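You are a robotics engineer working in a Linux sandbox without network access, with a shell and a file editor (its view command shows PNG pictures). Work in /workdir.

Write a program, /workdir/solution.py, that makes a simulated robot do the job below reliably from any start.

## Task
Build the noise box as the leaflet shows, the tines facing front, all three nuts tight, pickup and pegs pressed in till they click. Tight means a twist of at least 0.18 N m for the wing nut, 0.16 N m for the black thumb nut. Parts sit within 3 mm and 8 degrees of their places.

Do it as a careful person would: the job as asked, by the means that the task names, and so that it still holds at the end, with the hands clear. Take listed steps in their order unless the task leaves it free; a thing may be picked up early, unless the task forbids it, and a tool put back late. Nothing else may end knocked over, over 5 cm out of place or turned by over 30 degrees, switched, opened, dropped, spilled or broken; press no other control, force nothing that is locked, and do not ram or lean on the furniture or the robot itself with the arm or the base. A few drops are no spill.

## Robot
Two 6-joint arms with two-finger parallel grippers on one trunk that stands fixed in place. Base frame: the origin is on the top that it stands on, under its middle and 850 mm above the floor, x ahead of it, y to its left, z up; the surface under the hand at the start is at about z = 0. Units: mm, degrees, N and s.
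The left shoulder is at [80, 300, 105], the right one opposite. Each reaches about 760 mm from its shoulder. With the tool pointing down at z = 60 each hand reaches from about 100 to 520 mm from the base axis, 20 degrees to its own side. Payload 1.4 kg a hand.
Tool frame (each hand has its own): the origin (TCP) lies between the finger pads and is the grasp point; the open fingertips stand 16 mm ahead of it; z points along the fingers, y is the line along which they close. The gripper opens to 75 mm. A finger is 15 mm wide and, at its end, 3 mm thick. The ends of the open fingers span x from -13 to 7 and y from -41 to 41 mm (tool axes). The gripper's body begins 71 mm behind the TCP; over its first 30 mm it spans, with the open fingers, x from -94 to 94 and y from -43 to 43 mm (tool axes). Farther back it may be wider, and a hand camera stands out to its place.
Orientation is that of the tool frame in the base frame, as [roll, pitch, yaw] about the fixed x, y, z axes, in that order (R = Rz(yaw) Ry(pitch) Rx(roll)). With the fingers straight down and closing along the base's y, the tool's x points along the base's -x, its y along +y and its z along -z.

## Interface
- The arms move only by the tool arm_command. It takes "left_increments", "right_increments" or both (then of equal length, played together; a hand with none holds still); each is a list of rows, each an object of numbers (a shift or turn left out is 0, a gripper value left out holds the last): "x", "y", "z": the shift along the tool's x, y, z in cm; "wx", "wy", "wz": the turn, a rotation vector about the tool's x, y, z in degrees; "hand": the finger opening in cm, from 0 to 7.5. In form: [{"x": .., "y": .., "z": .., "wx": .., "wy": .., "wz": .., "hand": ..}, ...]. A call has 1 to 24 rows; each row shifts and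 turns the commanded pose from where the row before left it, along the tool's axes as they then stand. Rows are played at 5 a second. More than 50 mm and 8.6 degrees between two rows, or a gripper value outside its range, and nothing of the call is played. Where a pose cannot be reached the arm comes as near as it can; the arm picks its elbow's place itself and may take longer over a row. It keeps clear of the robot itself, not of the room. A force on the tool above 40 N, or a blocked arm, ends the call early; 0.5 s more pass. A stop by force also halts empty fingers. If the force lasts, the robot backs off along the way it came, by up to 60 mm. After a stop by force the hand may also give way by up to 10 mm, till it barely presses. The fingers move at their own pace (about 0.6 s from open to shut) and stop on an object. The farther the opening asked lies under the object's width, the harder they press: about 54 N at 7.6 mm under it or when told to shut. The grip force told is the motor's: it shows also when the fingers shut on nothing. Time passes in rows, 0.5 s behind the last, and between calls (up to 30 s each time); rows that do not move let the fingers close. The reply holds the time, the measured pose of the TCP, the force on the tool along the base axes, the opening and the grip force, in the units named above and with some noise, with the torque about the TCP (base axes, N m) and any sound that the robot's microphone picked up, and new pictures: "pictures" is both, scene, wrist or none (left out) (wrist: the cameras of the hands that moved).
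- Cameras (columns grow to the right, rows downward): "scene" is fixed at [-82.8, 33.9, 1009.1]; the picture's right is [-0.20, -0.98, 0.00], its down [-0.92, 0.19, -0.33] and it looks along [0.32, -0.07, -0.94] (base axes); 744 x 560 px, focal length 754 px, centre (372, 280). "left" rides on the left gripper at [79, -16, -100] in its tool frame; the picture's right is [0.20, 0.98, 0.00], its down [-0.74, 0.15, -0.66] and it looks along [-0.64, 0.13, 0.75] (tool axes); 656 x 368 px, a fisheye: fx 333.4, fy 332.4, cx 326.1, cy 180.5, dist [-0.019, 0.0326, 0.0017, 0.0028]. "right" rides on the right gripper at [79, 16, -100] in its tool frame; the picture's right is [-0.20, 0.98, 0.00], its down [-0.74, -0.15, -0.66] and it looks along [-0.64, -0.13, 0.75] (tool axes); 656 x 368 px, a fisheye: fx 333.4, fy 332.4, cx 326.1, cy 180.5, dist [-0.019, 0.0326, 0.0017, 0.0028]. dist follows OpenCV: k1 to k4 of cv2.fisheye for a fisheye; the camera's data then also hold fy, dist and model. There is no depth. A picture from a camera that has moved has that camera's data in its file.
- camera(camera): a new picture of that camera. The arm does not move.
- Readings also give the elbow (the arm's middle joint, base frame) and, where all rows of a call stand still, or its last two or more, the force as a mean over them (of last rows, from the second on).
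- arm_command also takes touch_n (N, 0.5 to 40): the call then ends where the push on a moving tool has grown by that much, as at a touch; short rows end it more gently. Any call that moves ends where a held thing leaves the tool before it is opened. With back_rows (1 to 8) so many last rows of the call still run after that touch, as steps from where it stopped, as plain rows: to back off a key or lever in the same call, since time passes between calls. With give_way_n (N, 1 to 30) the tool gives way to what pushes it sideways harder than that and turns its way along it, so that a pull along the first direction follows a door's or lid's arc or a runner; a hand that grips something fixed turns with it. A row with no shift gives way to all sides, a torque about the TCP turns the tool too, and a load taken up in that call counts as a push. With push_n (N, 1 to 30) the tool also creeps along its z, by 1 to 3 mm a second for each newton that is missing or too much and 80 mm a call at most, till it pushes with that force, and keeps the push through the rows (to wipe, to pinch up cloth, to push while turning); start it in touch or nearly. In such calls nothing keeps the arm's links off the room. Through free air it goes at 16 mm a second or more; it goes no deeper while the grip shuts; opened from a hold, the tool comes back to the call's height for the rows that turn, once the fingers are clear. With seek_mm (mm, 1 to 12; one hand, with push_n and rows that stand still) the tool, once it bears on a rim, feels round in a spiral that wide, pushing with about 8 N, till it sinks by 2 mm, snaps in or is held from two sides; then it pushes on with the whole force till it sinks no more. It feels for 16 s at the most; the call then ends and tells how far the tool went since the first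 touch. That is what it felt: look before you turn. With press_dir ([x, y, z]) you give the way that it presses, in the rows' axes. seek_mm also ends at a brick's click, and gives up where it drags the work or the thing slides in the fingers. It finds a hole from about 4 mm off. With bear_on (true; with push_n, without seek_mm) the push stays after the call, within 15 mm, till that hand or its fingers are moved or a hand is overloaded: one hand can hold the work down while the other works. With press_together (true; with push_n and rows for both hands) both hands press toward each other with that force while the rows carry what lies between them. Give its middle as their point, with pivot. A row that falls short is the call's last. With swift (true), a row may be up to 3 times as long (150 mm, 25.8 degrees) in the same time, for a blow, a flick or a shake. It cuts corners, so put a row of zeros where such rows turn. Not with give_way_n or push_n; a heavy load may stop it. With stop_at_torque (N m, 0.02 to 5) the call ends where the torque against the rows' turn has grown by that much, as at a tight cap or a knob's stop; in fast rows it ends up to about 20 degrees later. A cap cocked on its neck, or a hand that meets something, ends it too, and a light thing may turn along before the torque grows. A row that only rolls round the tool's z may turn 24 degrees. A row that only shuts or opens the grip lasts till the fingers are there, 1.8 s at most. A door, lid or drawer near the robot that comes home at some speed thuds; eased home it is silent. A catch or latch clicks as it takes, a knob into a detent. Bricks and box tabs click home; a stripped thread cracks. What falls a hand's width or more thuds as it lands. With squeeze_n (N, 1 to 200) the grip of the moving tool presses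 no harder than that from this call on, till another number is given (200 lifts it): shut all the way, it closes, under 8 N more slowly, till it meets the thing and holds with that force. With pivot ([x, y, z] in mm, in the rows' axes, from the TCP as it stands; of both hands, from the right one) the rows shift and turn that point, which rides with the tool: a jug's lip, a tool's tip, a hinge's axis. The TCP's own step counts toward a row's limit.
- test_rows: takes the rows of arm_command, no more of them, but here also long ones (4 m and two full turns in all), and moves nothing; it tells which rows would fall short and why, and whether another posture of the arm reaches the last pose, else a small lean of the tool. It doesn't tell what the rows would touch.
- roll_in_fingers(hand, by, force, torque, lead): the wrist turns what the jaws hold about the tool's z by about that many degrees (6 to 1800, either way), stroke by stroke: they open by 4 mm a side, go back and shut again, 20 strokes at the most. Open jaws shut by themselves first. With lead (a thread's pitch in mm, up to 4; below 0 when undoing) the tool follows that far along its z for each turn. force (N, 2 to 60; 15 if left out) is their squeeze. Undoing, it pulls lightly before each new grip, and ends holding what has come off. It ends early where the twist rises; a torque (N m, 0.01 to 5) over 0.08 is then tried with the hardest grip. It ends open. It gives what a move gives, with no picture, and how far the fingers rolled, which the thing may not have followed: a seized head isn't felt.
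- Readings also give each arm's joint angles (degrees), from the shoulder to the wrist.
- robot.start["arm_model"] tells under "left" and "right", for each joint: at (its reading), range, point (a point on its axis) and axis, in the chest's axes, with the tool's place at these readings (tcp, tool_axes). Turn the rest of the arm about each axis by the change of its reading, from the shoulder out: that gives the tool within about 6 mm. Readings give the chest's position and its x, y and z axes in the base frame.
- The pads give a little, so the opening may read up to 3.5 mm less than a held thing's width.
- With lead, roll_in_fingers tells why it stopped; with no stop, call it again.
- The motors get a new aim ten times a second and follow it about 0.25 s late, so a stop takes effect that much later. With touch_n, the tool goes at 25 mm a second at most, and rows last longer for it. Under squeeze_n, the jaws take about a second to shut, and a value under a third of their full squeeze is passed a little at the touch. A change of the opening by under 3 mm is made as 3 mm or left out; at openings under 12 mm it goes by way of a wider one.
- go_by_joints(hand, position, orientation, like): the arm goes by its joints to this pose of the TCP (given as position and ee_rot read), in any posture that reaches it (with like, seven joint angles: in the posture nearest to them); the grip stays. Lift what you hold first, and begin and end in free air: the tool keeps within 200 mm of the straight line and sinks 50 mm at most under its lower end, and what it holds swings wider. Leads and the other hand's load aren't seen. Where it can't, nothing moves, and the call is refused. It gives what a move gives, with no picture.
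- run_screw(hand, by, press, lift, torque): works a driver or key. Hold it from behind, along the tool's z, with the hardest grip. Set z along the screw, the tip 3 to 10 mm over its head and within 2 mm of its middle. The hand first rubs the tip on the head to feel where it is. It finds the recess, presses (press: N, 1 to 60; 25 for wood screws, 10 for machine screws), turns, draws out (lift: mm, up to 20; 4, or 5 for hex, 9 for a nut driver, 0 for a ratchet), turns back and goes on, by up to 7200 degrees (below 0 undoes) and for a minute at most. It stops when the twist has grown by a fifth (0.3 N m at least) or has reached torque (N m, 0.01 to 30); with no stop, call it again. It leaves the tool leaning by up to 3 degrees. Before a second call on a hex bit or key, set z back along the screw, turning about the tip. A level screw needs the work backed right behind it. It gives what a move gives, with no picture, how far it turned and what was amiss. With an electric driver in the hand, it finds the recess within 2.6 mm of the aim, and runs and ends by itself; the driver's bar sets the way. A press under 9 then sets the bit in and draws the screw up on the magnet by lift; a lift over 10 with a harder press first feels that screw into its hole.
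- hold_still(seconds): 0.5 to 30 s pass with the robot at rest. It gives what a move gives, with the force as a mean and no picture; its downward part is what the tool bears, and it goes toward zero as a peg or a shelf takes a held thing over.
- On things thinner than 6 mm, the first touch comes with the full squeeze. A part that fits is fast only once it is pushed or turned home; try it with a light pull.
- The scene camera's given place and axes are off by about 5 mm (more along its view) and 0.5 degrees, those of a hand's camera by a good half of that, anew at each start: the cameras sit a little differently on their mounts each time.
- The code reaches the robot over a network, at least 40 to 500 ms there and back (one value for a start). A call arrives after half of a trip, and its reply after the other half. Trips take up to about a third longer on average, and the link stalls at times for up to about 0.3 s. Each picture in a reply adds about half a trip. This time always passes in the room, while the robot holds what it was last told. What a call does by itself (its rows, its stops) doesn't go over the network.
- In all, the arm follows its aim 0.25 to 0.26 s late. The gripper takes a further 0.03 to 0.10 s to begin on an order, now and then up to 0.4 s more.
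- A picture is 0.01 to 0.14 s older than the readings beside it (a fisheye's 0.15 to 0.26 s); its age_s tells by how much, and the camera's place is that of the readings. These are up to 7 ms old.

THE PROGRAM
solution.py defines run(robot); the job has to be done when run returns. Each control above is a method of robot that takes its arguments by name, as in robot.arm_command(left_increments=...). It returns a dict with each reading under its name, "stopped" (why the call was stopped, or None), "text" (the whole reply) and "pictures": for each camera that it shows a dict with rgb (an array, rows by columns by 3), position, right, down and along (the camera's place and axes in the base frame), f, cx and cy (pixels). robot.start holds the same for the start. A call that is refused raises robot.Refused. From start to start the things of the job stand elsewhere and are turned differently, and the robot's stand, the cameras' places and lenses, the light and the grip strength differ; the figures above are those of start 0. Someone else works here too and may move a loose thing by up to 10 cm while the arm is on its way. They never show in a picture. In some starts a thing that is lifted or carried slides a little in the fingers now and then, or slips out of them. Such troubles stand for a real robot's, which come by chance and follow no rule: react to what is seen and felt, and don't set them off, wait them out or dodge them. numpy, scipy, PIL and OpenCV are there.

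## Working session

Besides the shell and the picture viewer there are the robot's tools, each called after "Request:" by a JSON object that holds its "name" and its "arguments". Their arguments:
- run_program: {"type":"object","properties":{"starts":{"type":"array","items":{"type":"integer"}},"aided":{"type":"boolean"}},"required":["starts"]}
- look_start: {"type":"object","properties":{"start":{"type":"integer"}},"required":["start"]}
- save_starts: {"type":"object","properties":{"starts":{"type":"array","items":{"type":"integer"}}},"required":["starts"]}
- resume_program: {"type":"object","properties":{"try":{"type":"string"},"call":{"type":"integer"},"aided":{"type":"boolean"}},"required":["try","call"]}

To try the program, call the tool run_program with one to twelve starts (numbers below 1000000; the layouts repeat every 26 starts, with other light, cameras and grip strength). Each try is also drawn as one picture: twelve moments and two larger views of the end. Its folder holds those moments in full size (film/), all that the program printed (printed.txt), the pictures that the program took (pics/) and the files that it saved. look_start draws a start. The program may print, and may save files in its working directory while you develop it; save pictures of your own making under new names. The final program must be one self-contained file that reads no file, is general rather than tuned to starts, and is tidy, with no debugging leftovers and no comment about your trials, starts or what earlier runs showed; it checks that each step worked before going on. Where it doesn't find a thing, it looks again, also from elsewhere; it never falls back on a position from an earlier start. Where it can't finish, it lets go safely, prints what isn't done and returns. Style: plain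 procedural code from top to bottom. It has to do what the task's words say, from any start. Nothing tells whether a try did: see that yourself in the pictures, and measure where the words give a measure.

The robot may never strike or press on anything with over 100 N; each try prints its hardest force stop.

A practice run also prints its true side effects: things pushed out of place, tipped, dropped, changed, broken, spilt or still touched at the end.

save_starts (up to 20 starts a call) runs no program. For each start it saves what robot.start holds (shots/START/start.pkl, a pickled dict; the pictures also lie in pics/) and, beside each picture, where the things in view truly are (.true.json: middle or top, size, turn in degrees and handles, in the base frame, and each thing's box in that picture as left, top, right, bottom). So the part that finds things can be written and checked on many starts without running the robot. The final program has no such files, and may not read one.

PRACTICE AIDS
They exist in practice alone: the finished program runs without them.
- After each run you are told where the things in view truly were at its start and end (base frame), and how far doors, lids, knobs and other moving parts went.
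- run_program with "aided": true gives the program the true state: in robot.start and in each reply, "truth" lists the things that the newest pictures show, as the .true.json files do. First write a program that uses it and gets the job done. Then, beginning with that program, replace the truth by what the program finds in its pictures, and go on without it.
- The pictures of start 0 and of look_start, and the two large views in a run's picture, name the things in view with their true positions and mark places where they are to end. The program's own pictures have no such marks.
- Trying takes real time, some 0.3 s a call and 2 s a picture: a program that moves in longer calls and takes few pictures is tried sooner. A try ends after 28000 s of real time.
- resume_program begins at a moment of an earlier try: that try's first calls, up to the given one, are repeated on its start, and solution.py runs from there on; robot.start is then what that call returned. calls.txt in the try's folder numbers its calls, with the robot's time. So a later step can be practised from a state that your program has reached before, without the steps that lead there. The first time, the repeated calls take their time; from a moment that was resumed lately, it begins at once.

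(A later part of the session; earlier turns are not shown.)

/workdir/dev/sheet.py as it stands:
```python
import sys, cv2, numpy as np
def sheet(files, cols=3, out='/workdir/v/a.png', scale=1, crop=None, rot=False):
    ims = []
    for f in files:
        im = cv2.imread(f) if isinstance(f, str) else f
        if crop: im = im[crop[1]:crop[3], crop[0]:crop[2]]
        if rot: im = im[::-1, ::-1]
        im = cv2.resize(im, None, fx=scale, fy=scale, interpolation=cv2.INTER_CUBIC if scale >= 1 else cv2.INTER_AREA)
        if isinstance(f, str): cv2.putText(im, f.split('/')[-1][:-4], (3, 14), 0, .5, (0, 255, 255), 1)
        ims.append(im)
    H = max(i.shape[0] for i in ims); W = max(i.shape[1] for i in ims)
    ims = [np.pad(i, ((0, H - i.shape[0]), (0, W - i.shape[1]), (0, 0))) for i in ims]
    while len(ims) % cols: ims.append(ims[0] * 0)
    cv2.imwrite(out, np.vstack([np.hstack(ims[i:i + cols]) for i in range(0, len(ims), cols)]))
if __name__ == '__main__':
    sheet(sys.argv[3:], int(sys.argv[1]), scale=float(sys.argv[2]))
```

```bash
cd /workdir; cat dev/dbg.py dev/exp10.py dev/m1.py dev/show.py dev/p1.py dev/rp.py dev/sub.py dev/build.py; ls dev runs
```

```text
"""wraps lib functions for logging"""
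from tru import *
from rec import Rec
import sys, time, traceback
LOG = {}
def log(*a):
    print(f"[{LOG['R'].n} {session['reply']['time_s']:.0f}s]", *a, file=LOG['f']); LOG['f'].flush()
def wrap_fn(name, after):
    f = getattr(lib, name)
    def g(*a, **k):
        n = LOG['R'].n; r = f(*a, **k); after(r, LOG['R'].n - n, *a, **k); return r
    setattr(lib, name, g)
def fmt(v): return '[' + ' '.join(f'{x:.1f}' for x in np.ravel(v)) + ']'
def hook(robot):
    R = Rec(robot); LOG.update(R=R, f=open('log.txt', 'w'), fits=open('fits.pkl', 'wb'), last=None, quiet=False)
    def a_fit(r, n, picture, shape, X, doubt, blockers=(), reaches=None):
        name = next((k for k, s in SHAPES.items() if s is shape), 'fingers'); h = picture['camera']
        r['count'] = int(r['edge'].get('found', np.zeros(1)).sum()); r['merit'] = lib.merit(picture, name, r) if name in PAINTS else 0
        LOG['last'] = (r, untwist(inverse(X) @ r['pose']))
        if LOG['quiet'] and r['merit'] < 1.2: return
        pickle.dump(dict(name=name, n=R.n, cam=h, pose=r['pose'], start=X, share=r['share'], merit=r['merit'], pixels=r['edge']['pixels'].astype(np.float32), found=r['edge'].get('found'), k=LOG.get('k' + str(h), 0), quiet=LOG['quiet'],
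                         C=camera_pose(picture), seat=camera_seat(h) if h in SIDE else None, opening=arms[h]['opening'] if h in SIDE else None, held=bool(h in SIDE and arms[h]['load']), layout=None if LOG['quiet'] else layout()), LOG['fits']); LOG['fits'].flush()
    wrap_fn('fit', a_fit)
    f0 = lib.sight
    def sight_(*a):
        LOG['quiet'] = True; r = f0(*a); LOG['quiet'] = False; LOG['last'] = None; return r
    lib.sight = sight_
    n0 = lib.notice
    def notice_(p):
        old = dict(things); n0(p)
        log('  notice', '; '.join(f"{k} {fmt(T[:3, 3])}" + (f" moved {length(T[:3, 3] - old[k][:3, 3]):.0f}" if k in old else ' new') for k, T in things.items() if k not in racked and (k not in old or length(T[:3, 3] - old[k][:3, 3]) > 6)))
    lib.notice = notice_
    def a_snap(r, n, cam): LOG['k' + cam] = LOG.get('k' + cam, 0) + 1; LOG['last'] = None
    wrap_fn('snap', a_snap)
    def q(F): return f"{F['share']:.2f}/{F['merit']:.2f} {F['count']}"
    def a_see(r, n, picture, name, *a, **k):
        if LOG['last']: F, d = LOG['last']; log('  see', name, r, q(F), fmt(d))
        LOG['last'] = None
    wrap_fn('see', a_see)
    def a_load(r, n, picture, *a, **k):
        hand = picture['camera']; F, d = LOG['last']; L = arms[hand]['load']; X = lib.load_in_box(hand)
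        log('  load', r, q(F), fmt(d), 'rel', fmt(untwist(inverse(shift(*SEATS[L['name']]) @ pose(rz(L['turn']))) @ X)), 'open', arms[hand]['opening'], 'F', fmt(session['reply'][hand + '_wrist_force']))
    wrap_fn('see_load', a_load)
    def a_mounted(r, n, picture, name, *a, **k):
        F, d = LOG['last']; log('  mounted', name, r, q(F), 'z', f'{mounted[name][2, 3] - SEATS[name][2]:.1f} yaw {yaw_of(mounted[name]):.0f}')
    wrap_fn('see_mounted', a_mounted)
    wrap_fn('turn_nut', lambda r, n, hand, name: log(' turned', hand, f'{r[0]:.0f}', r[1], n, 'Tz', session['reply'][hand + '_wrist_torque'][2], 'box', fmt(belief['mean'][SLOT['box']])))
    wrap_fn('settle', lambda r, n, hand, T, tol, point=(0, 0, 0), *a, **k: log(' settle', r, n, fmt(miss(hand, T, point))))
    def a_bear(r, n, hand, T, point, force): log(' bear', force, r, fmt(miss(hand, T, point)), 'F', fmt(session['reply'][hand + '_wrist_force']))
    wrap_fn('bear_down', a_bear)
    wrap_fn('plan_turn', lambda r, n, hand: log(' turn', r))
    wrap_fn('dip', lambda r, n, hand, d: log(' dip', f'{d:.1f}', r))
    wrap_fn('glide', lambda r, n, hand, T, *a, **k: log(' glide', r, fmt(miss(hand, T, (0, 0, 0)))))
    wrap_fn('travel', lambda r, n, hand, q, *a, **k: log(' travel', hand, r, fmt(true_tool(hand)[:3, 3])))
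    wrap_fn('plan_grip', lambda r, n, name, *a, **k: log('PLAN', name, r and (r['hand'], 'tilt %.0f' % np.degrees(np.arcsin(-r['grip'][2, 0])))))
    nd = lib.need
    def need_(done, c):
        if not done: log('TROUBLE', c)
        nd(done, c)
    lib.need = need_
    def a_note(r, n, reply):
        for l in reply.get('text', '').split('\n'):
            if 'heard' in l: log('SOUND', l, 'F', fmt(reply['left_wrist_force']), fmt(reply['right_wrist_force']))
        if reply.get('stopped'): log('STOP', reply['stopped'][:90])
    wrap_fn('note', a_note)
    return R


def truth_now(robot):
    return robot.camera(camera='scene').get('truth')
def save(tag=''):
    pickle.dump((belief, arms, things, mounted, {k: v for k, v in session.items() if k not in ('robot', 'reply')}, racked, clicked), open(f'state{LOG["R"].n + LOG.get("base", 0)}.pkl', 'wb')); log('STATE', LOG['R'].n + LOG.get('base', 0), tag)
def restore(R, run, n):
    import glob
    S = pickle.load(open(glob.glob(f'/workdir/runs/{run}*/state{n}.pkl')[0], 'rb'))
    for d, s in zip((belief, arms, things, mounted, session), S): d.update(s)
    racked.intersection_update(S[5]); clicked.update(S[6] if len(S) > 6 else ()); session.update(robot=R, reply=dict(R.start, time_s=R.start.get('time_s', 0))); LOG['base'] = n
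from dbg import *
def run(robot):
    R = hook(robot); lib.ATTEMPTS = 3; begin(R); lib.survey()
    names = list(SEATS)
    for name in names[4:5] + names[10:]:
        save('before ' + name)
        if not lib.attempt(name): print('GAVE UP', name, R.n); break
    for h in SIDE: lib.park(h)
    for t in truth_now(R):
        if 'peg' in t['name'] or 'pickup' in t['name']: print(t['name'][:7], t['foot_top_z'][0], t['tilt'], end='; ')
"""refit saved fits with other shapes"""
from tru import *
from show import fits, tile, sheet
from rec import records
import sys
def pics(run):
    meta={}
    for r in records(run):
        for c,p in r[2]['pictures'].items(): meta[p['file']]=p
    return meta
def load(run,name,held=None,step=1):
    M=pics(run); out=[]; last={}
    for d in fits(run):
        if d['name']==name and not d['quiet'] and (held is None or d['held']==held):
            if d['n'] not in last or d['share']>last[d['n']]['share']: last[d['n']]=d
    for d in list(last.values())[::step]:
        p=dict(prepare(dict(M[d['file']],rgb=cv2.imread(d['file'])[:,:,::-1].copy())),camera=d['cam'],table=GREY)
        d['blockers']=[(SHAPES[o],inverse(d['C'])@T) for o,T in d['layout'].items() if o!=name]+[(gripper_shape(d['opening']),inverse(d['seat']))]
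        d['pic']=p; out.append(d)
    return out
def score(D,shape,doubt=(1,1,1,.5,.5,.1)):
    S=[]
    for d in D:
        f=fit(d['pic'],shape,d['pose'],np.diag(np.square(doubt)),d['blockers'],(4,2.5,2)); S.append(f['share']); d['new']=f
    return np.mean(S)
def view(D,cols=4,size=380):
    sheet([tile([dict(d,pixels=d['new']['edge']['pixels'],found=d['new']['edge'].get('found'),share=d['new']['share'])],size) for d in D],cols)
if __name__=='__main__':
    D=[d for s in (4,6,11,20) for d in load(f'025_start{s}','short spring',False)]+[d for s in (6,11,20) for d in load(f'025_start{s}','short spring',True,2)]
    print(len(D))
    def spring(top,rc,zc,r,dt,cham=0): return make_shape([turned([(rc,12),(rc,zc-cham),(rc-cham,zc)] if cham else [(rc,12),(rc,zc)]),turned([(r,zc),(r,top+dt)]),turned([(3.5,0),(3.5,12)])])
    base=dict(rc=8.5,zc=19,r=8.0,dt=0,cham=0)
    for k,vals in dict(rc=(8.2,8.5,8.8,9.1),zc=(17,18,19,20,21),r=(7.6,7.8,8,8.2,8.4),dt=(-1,0,1,2),cham=(0,1,1.5)).items():
        print(k,[(v,round(score(D,spring(60,**dict(base,**{k:v}))),3)) for v in vals])
"""show.py run cols size  n[:name] ...  -> crops of the fits made after call n"""
import sys, pickle, glob, cv2, numpy as np
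from sheet import sheet
def fits(run):
    run = glob.glob(f'/workdir/runs/{run}*')[0]; f = open(run + '/fits.pkl', 'rb'); out = []
    files = {c: sorted(glob.glob(f'{run}/pics/*_{c}.png'), key=lambda x: int(x.split('/')[-1].split('_')[0])) for c in ('left', 'right', 'scene')}
    while True:
        try: d = pickle.load(f)
        except Exception: return out
        if d['cam'] and d['k'] < len(files[d['cam']]): d['file'] = files[d['cam']][d['k']]; out.append(d)
def tile(ds, size, dots=True, margin=14, gamma=.75, whole=False):
    im = cv2.imread(ds[0]['file']); im = (255 * (im / 255.) ** gamma).astype(np.uint8); uv = ds[-1]['pixels']
    if whole or not len(uv): k = size / im.shape[1]; o = np.zeros(2); out = (size, int(im.shape[0] * k))
    else: c = (uv.min(0) + uv.max(0)) / 2; r = int(np.ptp(uv, axis=0).max() / 2 + margin); o = np.round(c - r); k = size / (2 * r); out = (size, size)
    im = cv2.warpAffine(im, np.array([[k, 0, (0.5 - o[0]) * k - .5], [0, k, (0.5 - o[1]) * k - .5]]), out, flags=cv2.INTER_CUBIC)
    for d in ds if dots else []:
        for u, r in zip(d['pixels'], d['found'] if d['found'] is not None else np.zeros(len(d['pixels']))):
            cv2.circle(im, tuple(np.round(((u - o + .5) * k - .5) * 8).astype(int).tolist()), 8, (0, 255, 0) if r else (0, 0, 255), -1, cv2.LINE_AA, 3)
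    cv2.putText(im, f"{ds[-1]['n']} {ds[-1]['name']} {ds[-1]['share']:.2f}", (3, 14), 0, .45, (0, 255, 255), 1); return im
if __name__ == '__main__':
    F = fits(sys.argv[1]); ims = []
    for a in sys.argv[4:]:
        whole, dots = 'w' in a, 'r' not in a; n = int(a.strip('wrq')); ds = [d for d in F if d['n'] == n and (d['quiet'] == ('q' in a))]
        if ds: ims.append(tile(ds, int(sys.argv[3]), dots, whole=whole))
        else: print('no fit at', n)
    sheet(ims, int(sys.argv[2]))
from tru import *
import time, sys
off = float(sys.argv[1])
for s in map(int, sys.argv[2:]):
    d, T = shot(s); err = add_stand(T); begin(Fake(d)); things.clear(); mounted.clear(); racked.update(STAND_HOLES)
    T = {k: shift(off, 0, 0) @ X for k, X in T.items()}
    set_landmark('box', T.pop('box'), (1, 1, 1, 1)); things.update(T); find_leaflet(developed(d['pictures']['scene'], 'scene'))
    for h in SIDE: arms[h]['q'] = PARKED
    t = time.time(); out = []
    for n in SEATS:
        if n in things:
            P = plan_grip(n)
            if P:
                h, tips = P['hand'], GRIPS[n][0]; tilt = np.degrees(np.arcsin(-P['grip'][2, 0]))
                a = clearance(h, joints_for(h, things[n] @ P['grip']), hand_balls(h, open_width(n)), obstacles(h, n, place(things[n], tips)))
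                arms[h]['load'] = dict(name=n, pose=inverse(P['grip'])); turn = plan_turn(h); arms[h]['load'] = None
                if turn is None: out.append(n + ':NOTURN;')
                else:
                    b = clearance(h, joints_for(h, seat_pose(n) @ pose(rz(turn)) @ P['grip']), hand_balls(h, GRIPS[n][1] + 10), obstacles(h, n, place(seat_pose(n), tips)))
                    if min(a, b) < 7 or abs(tilt) > 20 or (n in SOCKETS and tilt < -10): out.append(f"{n}:{h[0]} t{tilt:.0f} {a:.0f}/{b:.0f};")
            else: out.append(n + ':NONE;')
            del things[n]
        mounted[n] = shift(*SEATS[n])
    print(s, ' '.join(out), round(time.time() - t), flush=True)
"""replay from a saved state"""
from dbg import *
from rec import *
import os
def replay(run, n):
    R = Replay(run); os.makedirs('/tmp/rp', exist_ok=True); os.chdir('/tmp/rp')
    LOG.update(R=R, f=sys.stdout, fits=open('fits.pkl', 'wb'), last=None, quiet=False)
    R.n = n; R.start = full(R.R[max(k for k in range(n + 1) if 'time_s' in R.R[k][2] and R.R[k][0] != 'camera')][2]); restore(R, run, n); LOG['base'] = 0
    return R
def sub(f, *pairs):
    f = path(f); s = open(f).read()
    for a, b in zip(pairs[::2], pairs[1::2]):
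        assert a in s, (f, a); s = s.replace(a, b)
    open(f, 'w').write(s)
def swap(f, name, text):
    """replace a whole top-level function"""
    import re
    f = path(f); s = open(f).read(); m = re.search(rf'^def {name}\(.*?(?=^\S|\Z)', s, re.S | re.M); assert m, name
    end = re.search(r'^\S', s[m.start() + 4:][s[m.start() + 4:].index('\n'):], re.M)
    stop = m.start() + 4 + s[m.start() + 4:].index('\n') + end.start() if end else len(s)
    open(f, 'w').write(s[:m.start()] + (text.strip('\n') + '\n\n\n' if text.strip() else '') + s[stop:])
def path(f): return f if "." in f else f"/workdir/src/{f}.py"
import glob
src = ''.join(open(f).read() for f in sorted(glob.glob('/workdir/src/[a-z]_*.py')))
open('/workdir/dev/lib.py', 'w').write(src)
dev:
E.pkl
__pycache__
allF.pkl
b1.py
b2.py
b3.py
b4.py
b5.py
b6.py
base.py
build.py
cam.py
col.pkl
data.py
dbg.py
det0.pkl
det1.pkl
exp1.py
exp10.py
exp11.py
exp2.py
exp3.py
exp4.py
exp5.py
exp6.py
exp7.py
exp8.py
exp9.py
f1.py
f2.py
f3.py
f4.py
f5.py
f6.py
f7.py
fit0.py
g.pkl
g1.pkl
g1.py
g2.py
g3.py
k1.py
k2.py
kin.py
lib.py
m1.py
p1.py
p1a.txt
p1b.txt
p2.py
p3.py
par.py
q1.py
q2.py
q3.py
q4.py
q5.py
q6.py
q7.py
q8.py
q9.py
r1.py
r2.py
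r3.py
r4.py
r5.py
rec.py
rp.py
sheet.py
show.py
sub.py
t1.py
t1.txt
t10.py
t2.py
t2.txt
t3.py
t4.py
t5.py
t6.py
t7.py
t8.py
t9.py
tn.py
tru.py
views.pkl
vis.py
z1.py
z2.py

runs:
003_start9
004_start0
005_start0
006_start0
007_start0
007_start11
007_start5
007_start7
008_start5
009_start5
010_start5
011_start12
011_start2
011_start7
012_start5
012_start7
013_start0
014_start3
014_start7
015_start3
015_start7
016_start3
017_start13
017_start7
018_start13
018_start17
018_start3
018_start6
019_start28
019_start30
019_start35
019_start36
019_start39
019_start44
019_start46
019_start49
019_start51
019_start53
020_start13
020_start17
020_start3
020_start6
021_start17
022_start13
022_start17
022_start3
022_start6
023_start3
024_start11
024_start17
024_start25
024_start6
025_start11
025_start20
025_start4
025_start6
```

```bash
cd /workdir/runs; for s in 4 6; do echo == $s; awk '/before long spring/{f=1} f' 025_start$s/log.txt | cut -c1-190 | head -60; done
```

```text
== 4
[558 935s] STATE 558 before long spring
[558 935s] PLAN long spring ('left', 'tilt 16')
[561 944s]  travel left True [278.1 280.0 150.0]
[562 944s]   notice 
[562 944s]   see long spring True 0.74/0.69 64 [0.2 -0.5 0.5 0.0 0.0 -0.0]
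[564 947s]   see long spring True 0.76/0.71 101 [-0.7 0.8 -0.9 0.1 0.2 0.0]
[565 950s]  glide True [0.1 -0.6 0.1 -0.2 -0.1 0.1]
[566 950s]   see long spring True 0.80/0.68 121 [-0.2 0.3 0.1 0.1 0.2 0.0]
[567 952s]  settle True 1 [-0.3 0.4 -0.1 0.0 -0.4 -0.3]
[568 952s]   see long spring True 0.82/0.71 127 [-0.3 0.9 -0.1 0.0 0.1 0.0]
[571 956s]  glide True [1.0 0.1 1.2 -0.1 -0.5 -0.0]
[572 956s]   load True 0.75/0.73 92 [-0.2 0.9 -0.8 -0.1 0.3 0.0] rel [-388.2 68.7 -1.7 2.4 0.1 -6.0] open 15.0 F [1.1 0.0 -0.5]
[572 956s]  turn None
[572 956s] TROUBLE the long spring cannot be fitted as it is held
[575 961s]  glide True [1.7 0.1 0.9 -0.0 -0.3 0.0]
[576 961s]   load True 0.83/0.78 101 [-0.0 0.1 -0.0 0.0 0.0 0.0] rel [-388.4 66.4 21.2 2.2 0.2 -6.0] open 15.0 F [-1.8 0.0 0.0]
[576 961s]  turn None
[576 961s] TROUBLE the long spring cannot be fitted as it is held
[578 965s]  glide True [0.4 0.2 2.2 -0.0 -0.5 -0.0]
[579 967s]  travel left True [280.4 278.5 116.0]
[583 974s]  settle True 4 [0.4 0.0 -0.8 -0.3 -1.6 0.5]
[584 977s]  glide True [0.2 -0.3 -2.1 -0.2 0.2 0.3]
[587 984s]  travel left True [274.7 295.6 341.3]
[588 985s] PLAN long spring ('left', 'tilt 16')
[591 991s]  travel left True [278.7 282.2 149.9]
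[592 991s]   notice 
[592 991s]   see long spring True 0.60/0.63 54 [-0.5 -1.0 2.3 0.0 0.0 -0.0]
[594 995s]   see box True 0.86/1.51 134 [-0.2 -0.5 -1.2 -0.1 -0.0 0.0]
[594 995s]   see long spring True 0.77/0.78 103 [0.4 1.5 -1.2 0.0 0.0 0.0]
[595 998s]  glide True [0.1 -0.0 0.2 0.2 -0.3 -0.3]
[596 998s]   see box True 0.83/1.49 125 [0.8 0.6 -0.0 0.0 -0.3 0.0]
[596 998s]   see long spring True 0.73/0.81 115 [-0.1 0.6 -0.4 -0.2 0.2 0.0]
[598 1002s]  settle True 2 [-0.7 0.3 -0.2 -0.1 -1.0 0.1]
[599 1002s]   see box True 0.88/1.55 134 [0.7 0.3 -0.0 0.0 -0.2 -0.1]
[599 1002s]   see long spring True 0.81/0.81 125 [0.2 1.0 -0.2 0.0 0.1 -0.0]
[601 1004s]   see box True 0.83/1.50 128 [0.7 0.1 -0.2 -0.0 -0.2 -0.0]
[602 1006s]  glide True [2.0 -0.0 3.0 -0.1 -0.8 -0.0]
[603 1006s]   see box True 0.78/1.41 125 [0.4 0.3 -0.2 0.1 -0.3 -0.1]
[603 1006s]   load True 0.65/0.65 79 [0.5 1.9 0.0 1.3 -0.4 0.0] rel [-388.4 67.9 -4.3 0.2 -0.7 -6.3] open 15.0 F [-0.3 0.4 -1.3]
[603 1006s]  turn 315
[604 1012s]  travel left True [253.2 -111.6 149.3]
[605 1012s]   load True 0.68/0.75 82 [0.0 0.3 0.0 0.2 -0.0 0.0] rel [2.9 2.1 30.3 1.1 -0.9 -0.6] open 15.0 F [-1.9 2.5 -2.4]
[605 1012s] TROUBLE the box is not seen
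[607 1016s]  glide True [0.5 -0.6 -2.4 0.3 0.1 0.0]
[608 1021s]  travel left True [276.6 282.5 119.3]
[614 1031s]  settle True 6 [-0.4 0.1 0.8 -0.4 -0.1 -1.0]
[615 1034s]  glide True [-0.8 1.3 -1.5 -0.0 0.2 0.4]
[618 1041s]  travel left True [274.8 295.3 341.3]
== 6
[243 458s] STATE 243 before long spring
[243 458s] PLAN long spring ('left', 'tilt 16')
[246 467s]  travel left True [387.9 263.2 147.1]
[247 467s]   notice leaflet [506.6 32.6 0.0] moved 7
[247 467s]   see long spring False 0.34/0.43 34 [0.1 0.9 -3.0 -0.0 0.0 -0.0]
[250 473s]  travel left True [313.3 223.1 150.2]
[252 475s]   notice 
[254 481s]  travel left True [309.8 209.7 150.5]
[255 481s]   notice 
[256 486s]  travel left True [277.0 296.0 347.9]
[258 491s]  travel right True [360.0 -282.3 140.6]
[260 493s]   notice 
[262 499s]  travel right True [159.6 -280.6 144.9]
[263 499s]   see box True 0.91/1.29 340 [-0.7 -1.0 0.6 0.1 -0.3 0.1]
[263 499s]   notice large bell [147.9 -300.9 -0.0] moved 30; white sleeve [179.5 -207.2 -0.0] moved 26
[265 506s]  travel right True [361.5 -99.9 146.3]
[266 506s]   see box True 0.92/1.55 201 [1.3 0.2 -0.8 -0.2 -0.1 0.0]
[266 506s]   notice 
[268 514s]  travel right True [93.3 -143.9 88.5]
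[269 514s]   see box True 0.82/1.32 255 [-1.5 1.1 1.3 -0.2 0.2 -0.1]
[269 514s]   notice 
[270 521s]  travel right True [270.4 -302.3 334.0]
[272 526s]  travel left True [405.8 105.7 98.0]
[273 526s]   notice leaflet [508.1 35.7 0.0] moved 6
[275 534s]  travel left True [204.1 242.9 152.7]
[276 534s]   see box True 0.87/1.29 383 [1.6 -1.0 -0.1 0.1 -0.1 -0.1]
[276 534s]   notice 
[278 541s]  travel left True [92.0 160.7 151.9]
[279 541s]   see box True 0.88/1.35 348 [0.0 1.3 1.7 0.2 -0.1 0.1]
[279 541s]   notice 
[281 550s]  travel left True [276.3 292.3 345.5]
[284 558s]  travel left True [364.4 186.8 151.8]
[285 558s]   notice 
[287 565s]  travel left True [288.0 171.2 135.1]
[288 565s]   notice 
[289 571s]  travel left True [277.0 291.8 344.7]
[291 576s]  travel right True [329.2 -318.5 131.2]
[292 576s]   see box True 0.83/1.31 183 [1.5 -2.5 -1.6 -0.3 -0.3 0.1]
[292 576s]   notice 
[294 583s]  travel right True [189.0 -281.9 91.5]
[295 583s]   notice 
[297 590s]  travel right True [323.6 -82.7 132.4]
[298 590s]   see box True 0.99/1.91 170 [-0.4 -1.2 -0.3 -0.1 0.1 0.1]
[298 590s]   notice 
[300 597s]  travel right True [87.1 -131.5 91.1]
[301 597s]   see box True 0.77/1.03 240 [-2.2 -0.6 0.7 0.0 0.2 0.1]
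[301 597s]   notice 
[302 603s]  travel right True [270.0 -303.3 335.1]
[304 609s]  travel left True [418.0 85.4 98.6]
[305 609s]   see box True 0.97/1.36 205 [0.1 -0.2 -0.1 -0.1 0.1 0.2]
[305 609s]   notice 
[307 618s]  travel left True [169.3 224.3 135.1]
[308 618s]   see box True 0.88/1.24 386 [1.2 -0.3 -0.3 0.0 -0.1 0.0]
[308 618s]   notice 
[310 624s]  travel left True [85.5 129.2 94.2]
[311 624s]   see box True 0.93/1.24 276 [0.9 0.8 1.4 0.4 -0.4 -0.3]
[311 624s]   notice 
[312 630s]  travel left True [279.0 294.5 346.2]
[312 630s] TROUBLE the stand is not found
[314 632s] PLAN long spring ('left', 'tilt 16')
```

```bash
cd /workdir/runs; for s in 11 20; do echo == $s; awk '/before long spring/{f=1} f' 025_start$s/log.txt | cut -c1-190 | head -40; done; cat ../dev/tru.py ../dev/rec.py
```

```text
== 11
[229 409s] STATE 229 before long spring
[229 409s] PLAN long spring ('left', 'tilt 16')
[232 418s]  travel left True [303.0 248.5 152.0]
[233 418s]   notice leaflet [468.6 -78.6 -0.0] moved 13
[233 418s]   see long spring True 0.66/0.64 61 [0.2 0.7 -1.3 -0.0 0.1 -0.0]
[235 422s]   see long spring True 0.79/0.78 95 [0.2 0.6 -0.9 -0.0 0.1 -0.0]
[236 425s]  glide True [-0.0 0.1 -2.3 0.1 0.2 0.0]
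[237 425s]   see long spring True 0.81/0.71 109 [0.6 0.6 -1.3 -0.1 0.1 -0.0]
[238 427s]  settle True 1 [0.2 0.3 -0.6 0.0 -0.9 0.1]
[239 427s]   see long spring True 0.84/0.76 113 [0.0 0.3 -0.9 -0.1 0.2 -0.0]
[242 431s]  glide True [2.4 -0.2 2.5 -0.1 -0.6 0.0]
[243 431s]   load True 0.69/0.71 79 [0.2 0.8 0.5 0.7 -0.2 0.0] rel [-401.1 -66.3 -6.6 -3.0 0.4 38.8] open 15.1 F [0.0 -0.3 -0.8]
[243 431s]  turn 345
[244 438s]  travel left True [198.3 -145.2 144.7]
[245 438s]   load True 0.56/0.64 64 [0.3 0.4 0.0 0.3 -0.2 0.0] rel [5.2 2.9 24.7 0.5 -1.0 -0.5] open 15.1 F [0.2 -0.9 0.5]
[245 438s] TROUBLE the box is not seen
[247 440s]  glide False [0.0 0.0 24.0 0.0 0.0 0.0]
[247 440s] TROUBLE the long spring cannot be lifted
[248 441s]  glide False [0.0 0.0 24.0 0.0 0.0 0.0]
[248 441s] TROUBLE the long spring cannot be lifted
[249 441s]  glide False [0.0 0.0 24.0 0.0 0.0 0.0]
[249 441s] TROUBLE the long spring cannot be lifted
== 20
[221 396s] STATE 221 before long spring
[221 396s] PLAN long spring ('left', 'tilt 24')
[224 404s]  travel left True [270.1 199.0 150.2]
[225 404s]   see box True 0.96/1.33 193 [-0.5 -1.3 -0.7 -0.2 0.0 -0.1]
[225 404s]   notice 
[225 404s]   see long spring True 0.88/0.82 65 [-0.2 1.8 -1.5 -0.0 0.1 -0.0]
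[227 409s]   see box True 0.94/1.22 242 [-0.2 0.8 -0.2 -0.1 0.0 0.1]
[227 409s]   see long spring True 0.82/0.87 111 [0.2 0.8 -0.2 -0.0 0.1 0.0]
[228 412s]  glide True [0.5 -0.3 -0.1 0.2 -0.2 -0.2]
[229 412s]   see box True 0.96/1.29 269 [0.0 0.2 -0.0 -0.1 -0.0 0.0]
[229 412s]   see long spring True 0.82/0.86 120 [-0.2 1.0 -0.1 0.0 -0.0 -0.0]
[230 414s]  settle True 1 [0.5 -0.1 -0.1 -0.0 -0.6 -0.2]
[231 414s]   see box True 0.96/1.28 269 [0.1 -0.1 -0.2 -0.1 0.0 0.0]
[231 414s]   see long spring True 0.86/0.91 136 [-0.1 0.6 0.2 -0.0 -0.0 0.0]
[233 416s]   see box True 0.94/1.27 264 [0.1 -0.1 0.1 -0.1 -0.0 -0.0]
[234 418s]  glide True [0.9 -0.5 1.6 -0.3 -0.5 -0.0]
[235 418s]   see box True 0.95/1.23 242 [0.1 0.3 0.1 0.0 -0.1 0.0]
[235 418s]   load True 0.86/0.94 108 [-0.1 0.3 0.1 0.1 -0.1 0.0] rel [-336.5 -0.8 -3.8 -0.5 0.0 -24.2] open 15.0 F [1.2 -0.3 -0.3]
[235 418s]  turn 300
[236 425s]  travel left True [320.4 -128.9 144.8]
[237 425s]   load True 0.72/0.86 90 [-0.1 -0.1 0.0 -0.1 0.1 -0.0] rel [-3.8 -1.4 25.1 -0.3 0.2 0.9] open 15.0 F [-0.3 2.0 0.4]
[237 425s] TROUBLE the box is not seen
[239 427s]  glide False [0.0 0.0 3.0 0.0 0.0 0.0]
[239 427s] TROUBLE the long spring cannot be lifted
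[240 428s]  glide False [0.0 0.0 24.0 0.0 0.0 0.0]
[240 428s] TROUBLE the long spring cannot be lifted
[241 428s]  glide False [0.0 0.0 24.0 0.0 0.0 0.0]
[241 428s] TROUBLE the long spring cannot be lifted
from lib import *
import lib, pickle, json
np.set_printoptions(precision=2, suppress=True, linewidth=200)
TN = {'walnut bridge': 'bridge', 'tine comb': 'comb', 'orange pickup': 'pickup', 'long black sleeve': 'black sleeve', 'short white sleeve': 'white sleeve', 'black thumb nut': 'thumb nut', 'large bell': 'large bell', 'small bell': 'small bell',
      'red tone peg': 'red peg', 'yellow tone peg': 'yellow peg', 'green tone peg': 'green peg', 'blue tone peg': 'blue peg', 'short spring peg': 'short spring', 'long spring peg': 'long spring'}
HOLE = {'red peg': 0, 'green peg': 1, 'blue peg': 2, 'short spring': 3, 'long spring': 4, 'yellow peg': 5}
def true_things(truth):
    out = {}; wings = []
    for t in truth:
        T = pose(rz(t['yaw']), t['centre'][:2] + [t['foot_top_z'][0]])
        if t['name'] == 'noise box body': out['box'] = shift(0, 0, BOX_TOP) @ T
        elif t['name'] == 'wing nut': wings.append(T)
        elif t['name'] == 'wooden peg rack': pass
        elif t['name'] in TN: out[TN[t['name']]] = T @ shift(0, 24, 0) if t['name'] == 'tine comb' else T
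    for n, T in zip(('left wing nut', 'right wing nut'), sorted(wings, key=lambda T: -T[1, 3])): out[n] = T
    return out
def add_stand(out):
    have = [n for n in HOLE if n in out]
    A = np.array([STAND_HOLES[n] for n in have], float); B = np.array([out[n][:2, 3] for n in have]); a, b = A - A.mean(0), B - B.mean(0)
    yaw = np.degrees(np.arctan2((a[:, 0] * b[:, 1] - a[:, 1] * b[:, 0]).sum(), (a * b).sum())); R = rz(yaw)
    S = pose(R, np.r_[B.mean(0) - R[:2, :2] @ A.mean(0), 0]); out['stand'] = S
    err = max(length(place(S, (*STAND_HOLES[n], 6))[:2] - out[n][:2, 3]) for n in have)
    for n in HOLE: out.setdefault(n, S @ shift(*STAND_HOLES[n], 6))
    return err
def shot(s):
    d = pickle.load(open(f'/workdir/shots/{s}/start.pkl', 'rb')); tr = []
    for c in ('scene', 'left', 'right'):
        for t in json.load(open(f'/workdir/shots/{s}/pics/000_{c}.true.json'))['things']:
            if not any(u['name'] == t['name'] and u['centre'] == t['centre'] for u in tr): tr.append(t)
    return d, true_things(tr)
class Fake:
    def __init__(s, d): s.start = d
import pickle, glob, cv2, numpy as np, time
class Rec:
    """records every call; notes added with .mark()"""
    def __init__(s, robot):
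        s.robot = robot; s.start = robot.start; s.Refused = robot.Refused; s.f = open('rec.pkl', 'wb'); s.n = 0; s.put('start', {}, robot.start)
    def put(s, name, kw, r):
        d = {k: v for k, v in r.items() if k != 'pictures'}
        d['pictures'] = {c: {k: v for k, v in p.items() if k != 'rgb'} for c, p in (r.get('pictures') or {}).items()}
        pickle.dump((name, kw, d), s.f); s.f.flush()
    def mark(s, tag, **kw): pickle.dump(('mark', dict(kw, tag=tag), {'pictures': {}}), s.f); s.f.flush()
    def __getattr__(s, name):
        def call(**kw):
            try: r = getattr(s.robot, name)(**kw)
            except s.Refused as e:
                print('REFUSED', name, e); pickle.dump((name, kw, {'refused': str(e), 'pictures': {}}), s.f); s.f.flush(); raise
            s.n += 1; s.put(name, kw, r)
            if r.get('stopped') or 'out of reach' in r.get('text', ''): print('  !! call', s.n, name, r.get('stopped'), [l for l in r['text'].split('\n') if 'reach' in l][:1])
            return r
        return call
def records(run, lazy=False):
    run = glob.glob(f'/workdir/runs/{run}*')[0]; out = []; f = open(run + '/rec.pkl', 'rb')
    files = {c: sorted(glob.glob(f'{run}/pics/*_{c}.png'), key=lambda x: int(x.split('/')[-1].split('_')[0])) for c in ('left', 'right', 'scene')}
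    while True:
        try: name, kw, d = pickle.load(f)
        except Exception: break
        for c, p in d['pictures'].items(): p['file'] = files[c].pop(0) if files[c] else None
        out.append((name, kw, d))
    return out
def full(d):
    d = dict(d); d['pictures'] = {c: dict(p, rgb=cv2.imread(p['file'])[:, :, ::-1].copy()) for c, p in d['pictures'].items()}
    return d
class End(BaseException): pass
class Replay:
    class Refused(Exception): pass
    def __init__(s, run):
        s.R = [r for r in records(run) if r[0] != 'mark']; s.start = full(s.R[0][2]); s.n = 0
    def mark(s, *a, **k): pass
    def __getattr__(s, name):
        def call(**kw):
            s.n += 1
            if s.n >= len(s.R) or s.R[s.n][0] != name: raise End(f'{s.n} wanted {name}')
            if 'refused' in s.R[s.n][2]: raise s.Refused(s.R[s.n][2]['refused'])
            return full(s.R[s.n][2])
        return call
```

```bash
cd /workdir; python3 dev/show.py 025_start6 2 656 247w 252wq >/dev/null; cp v/a.png v/b.png; python3 dev/show.py 025_start20 3 500 229r 235r 237r 229 235 237
```

```text
(no output)
```

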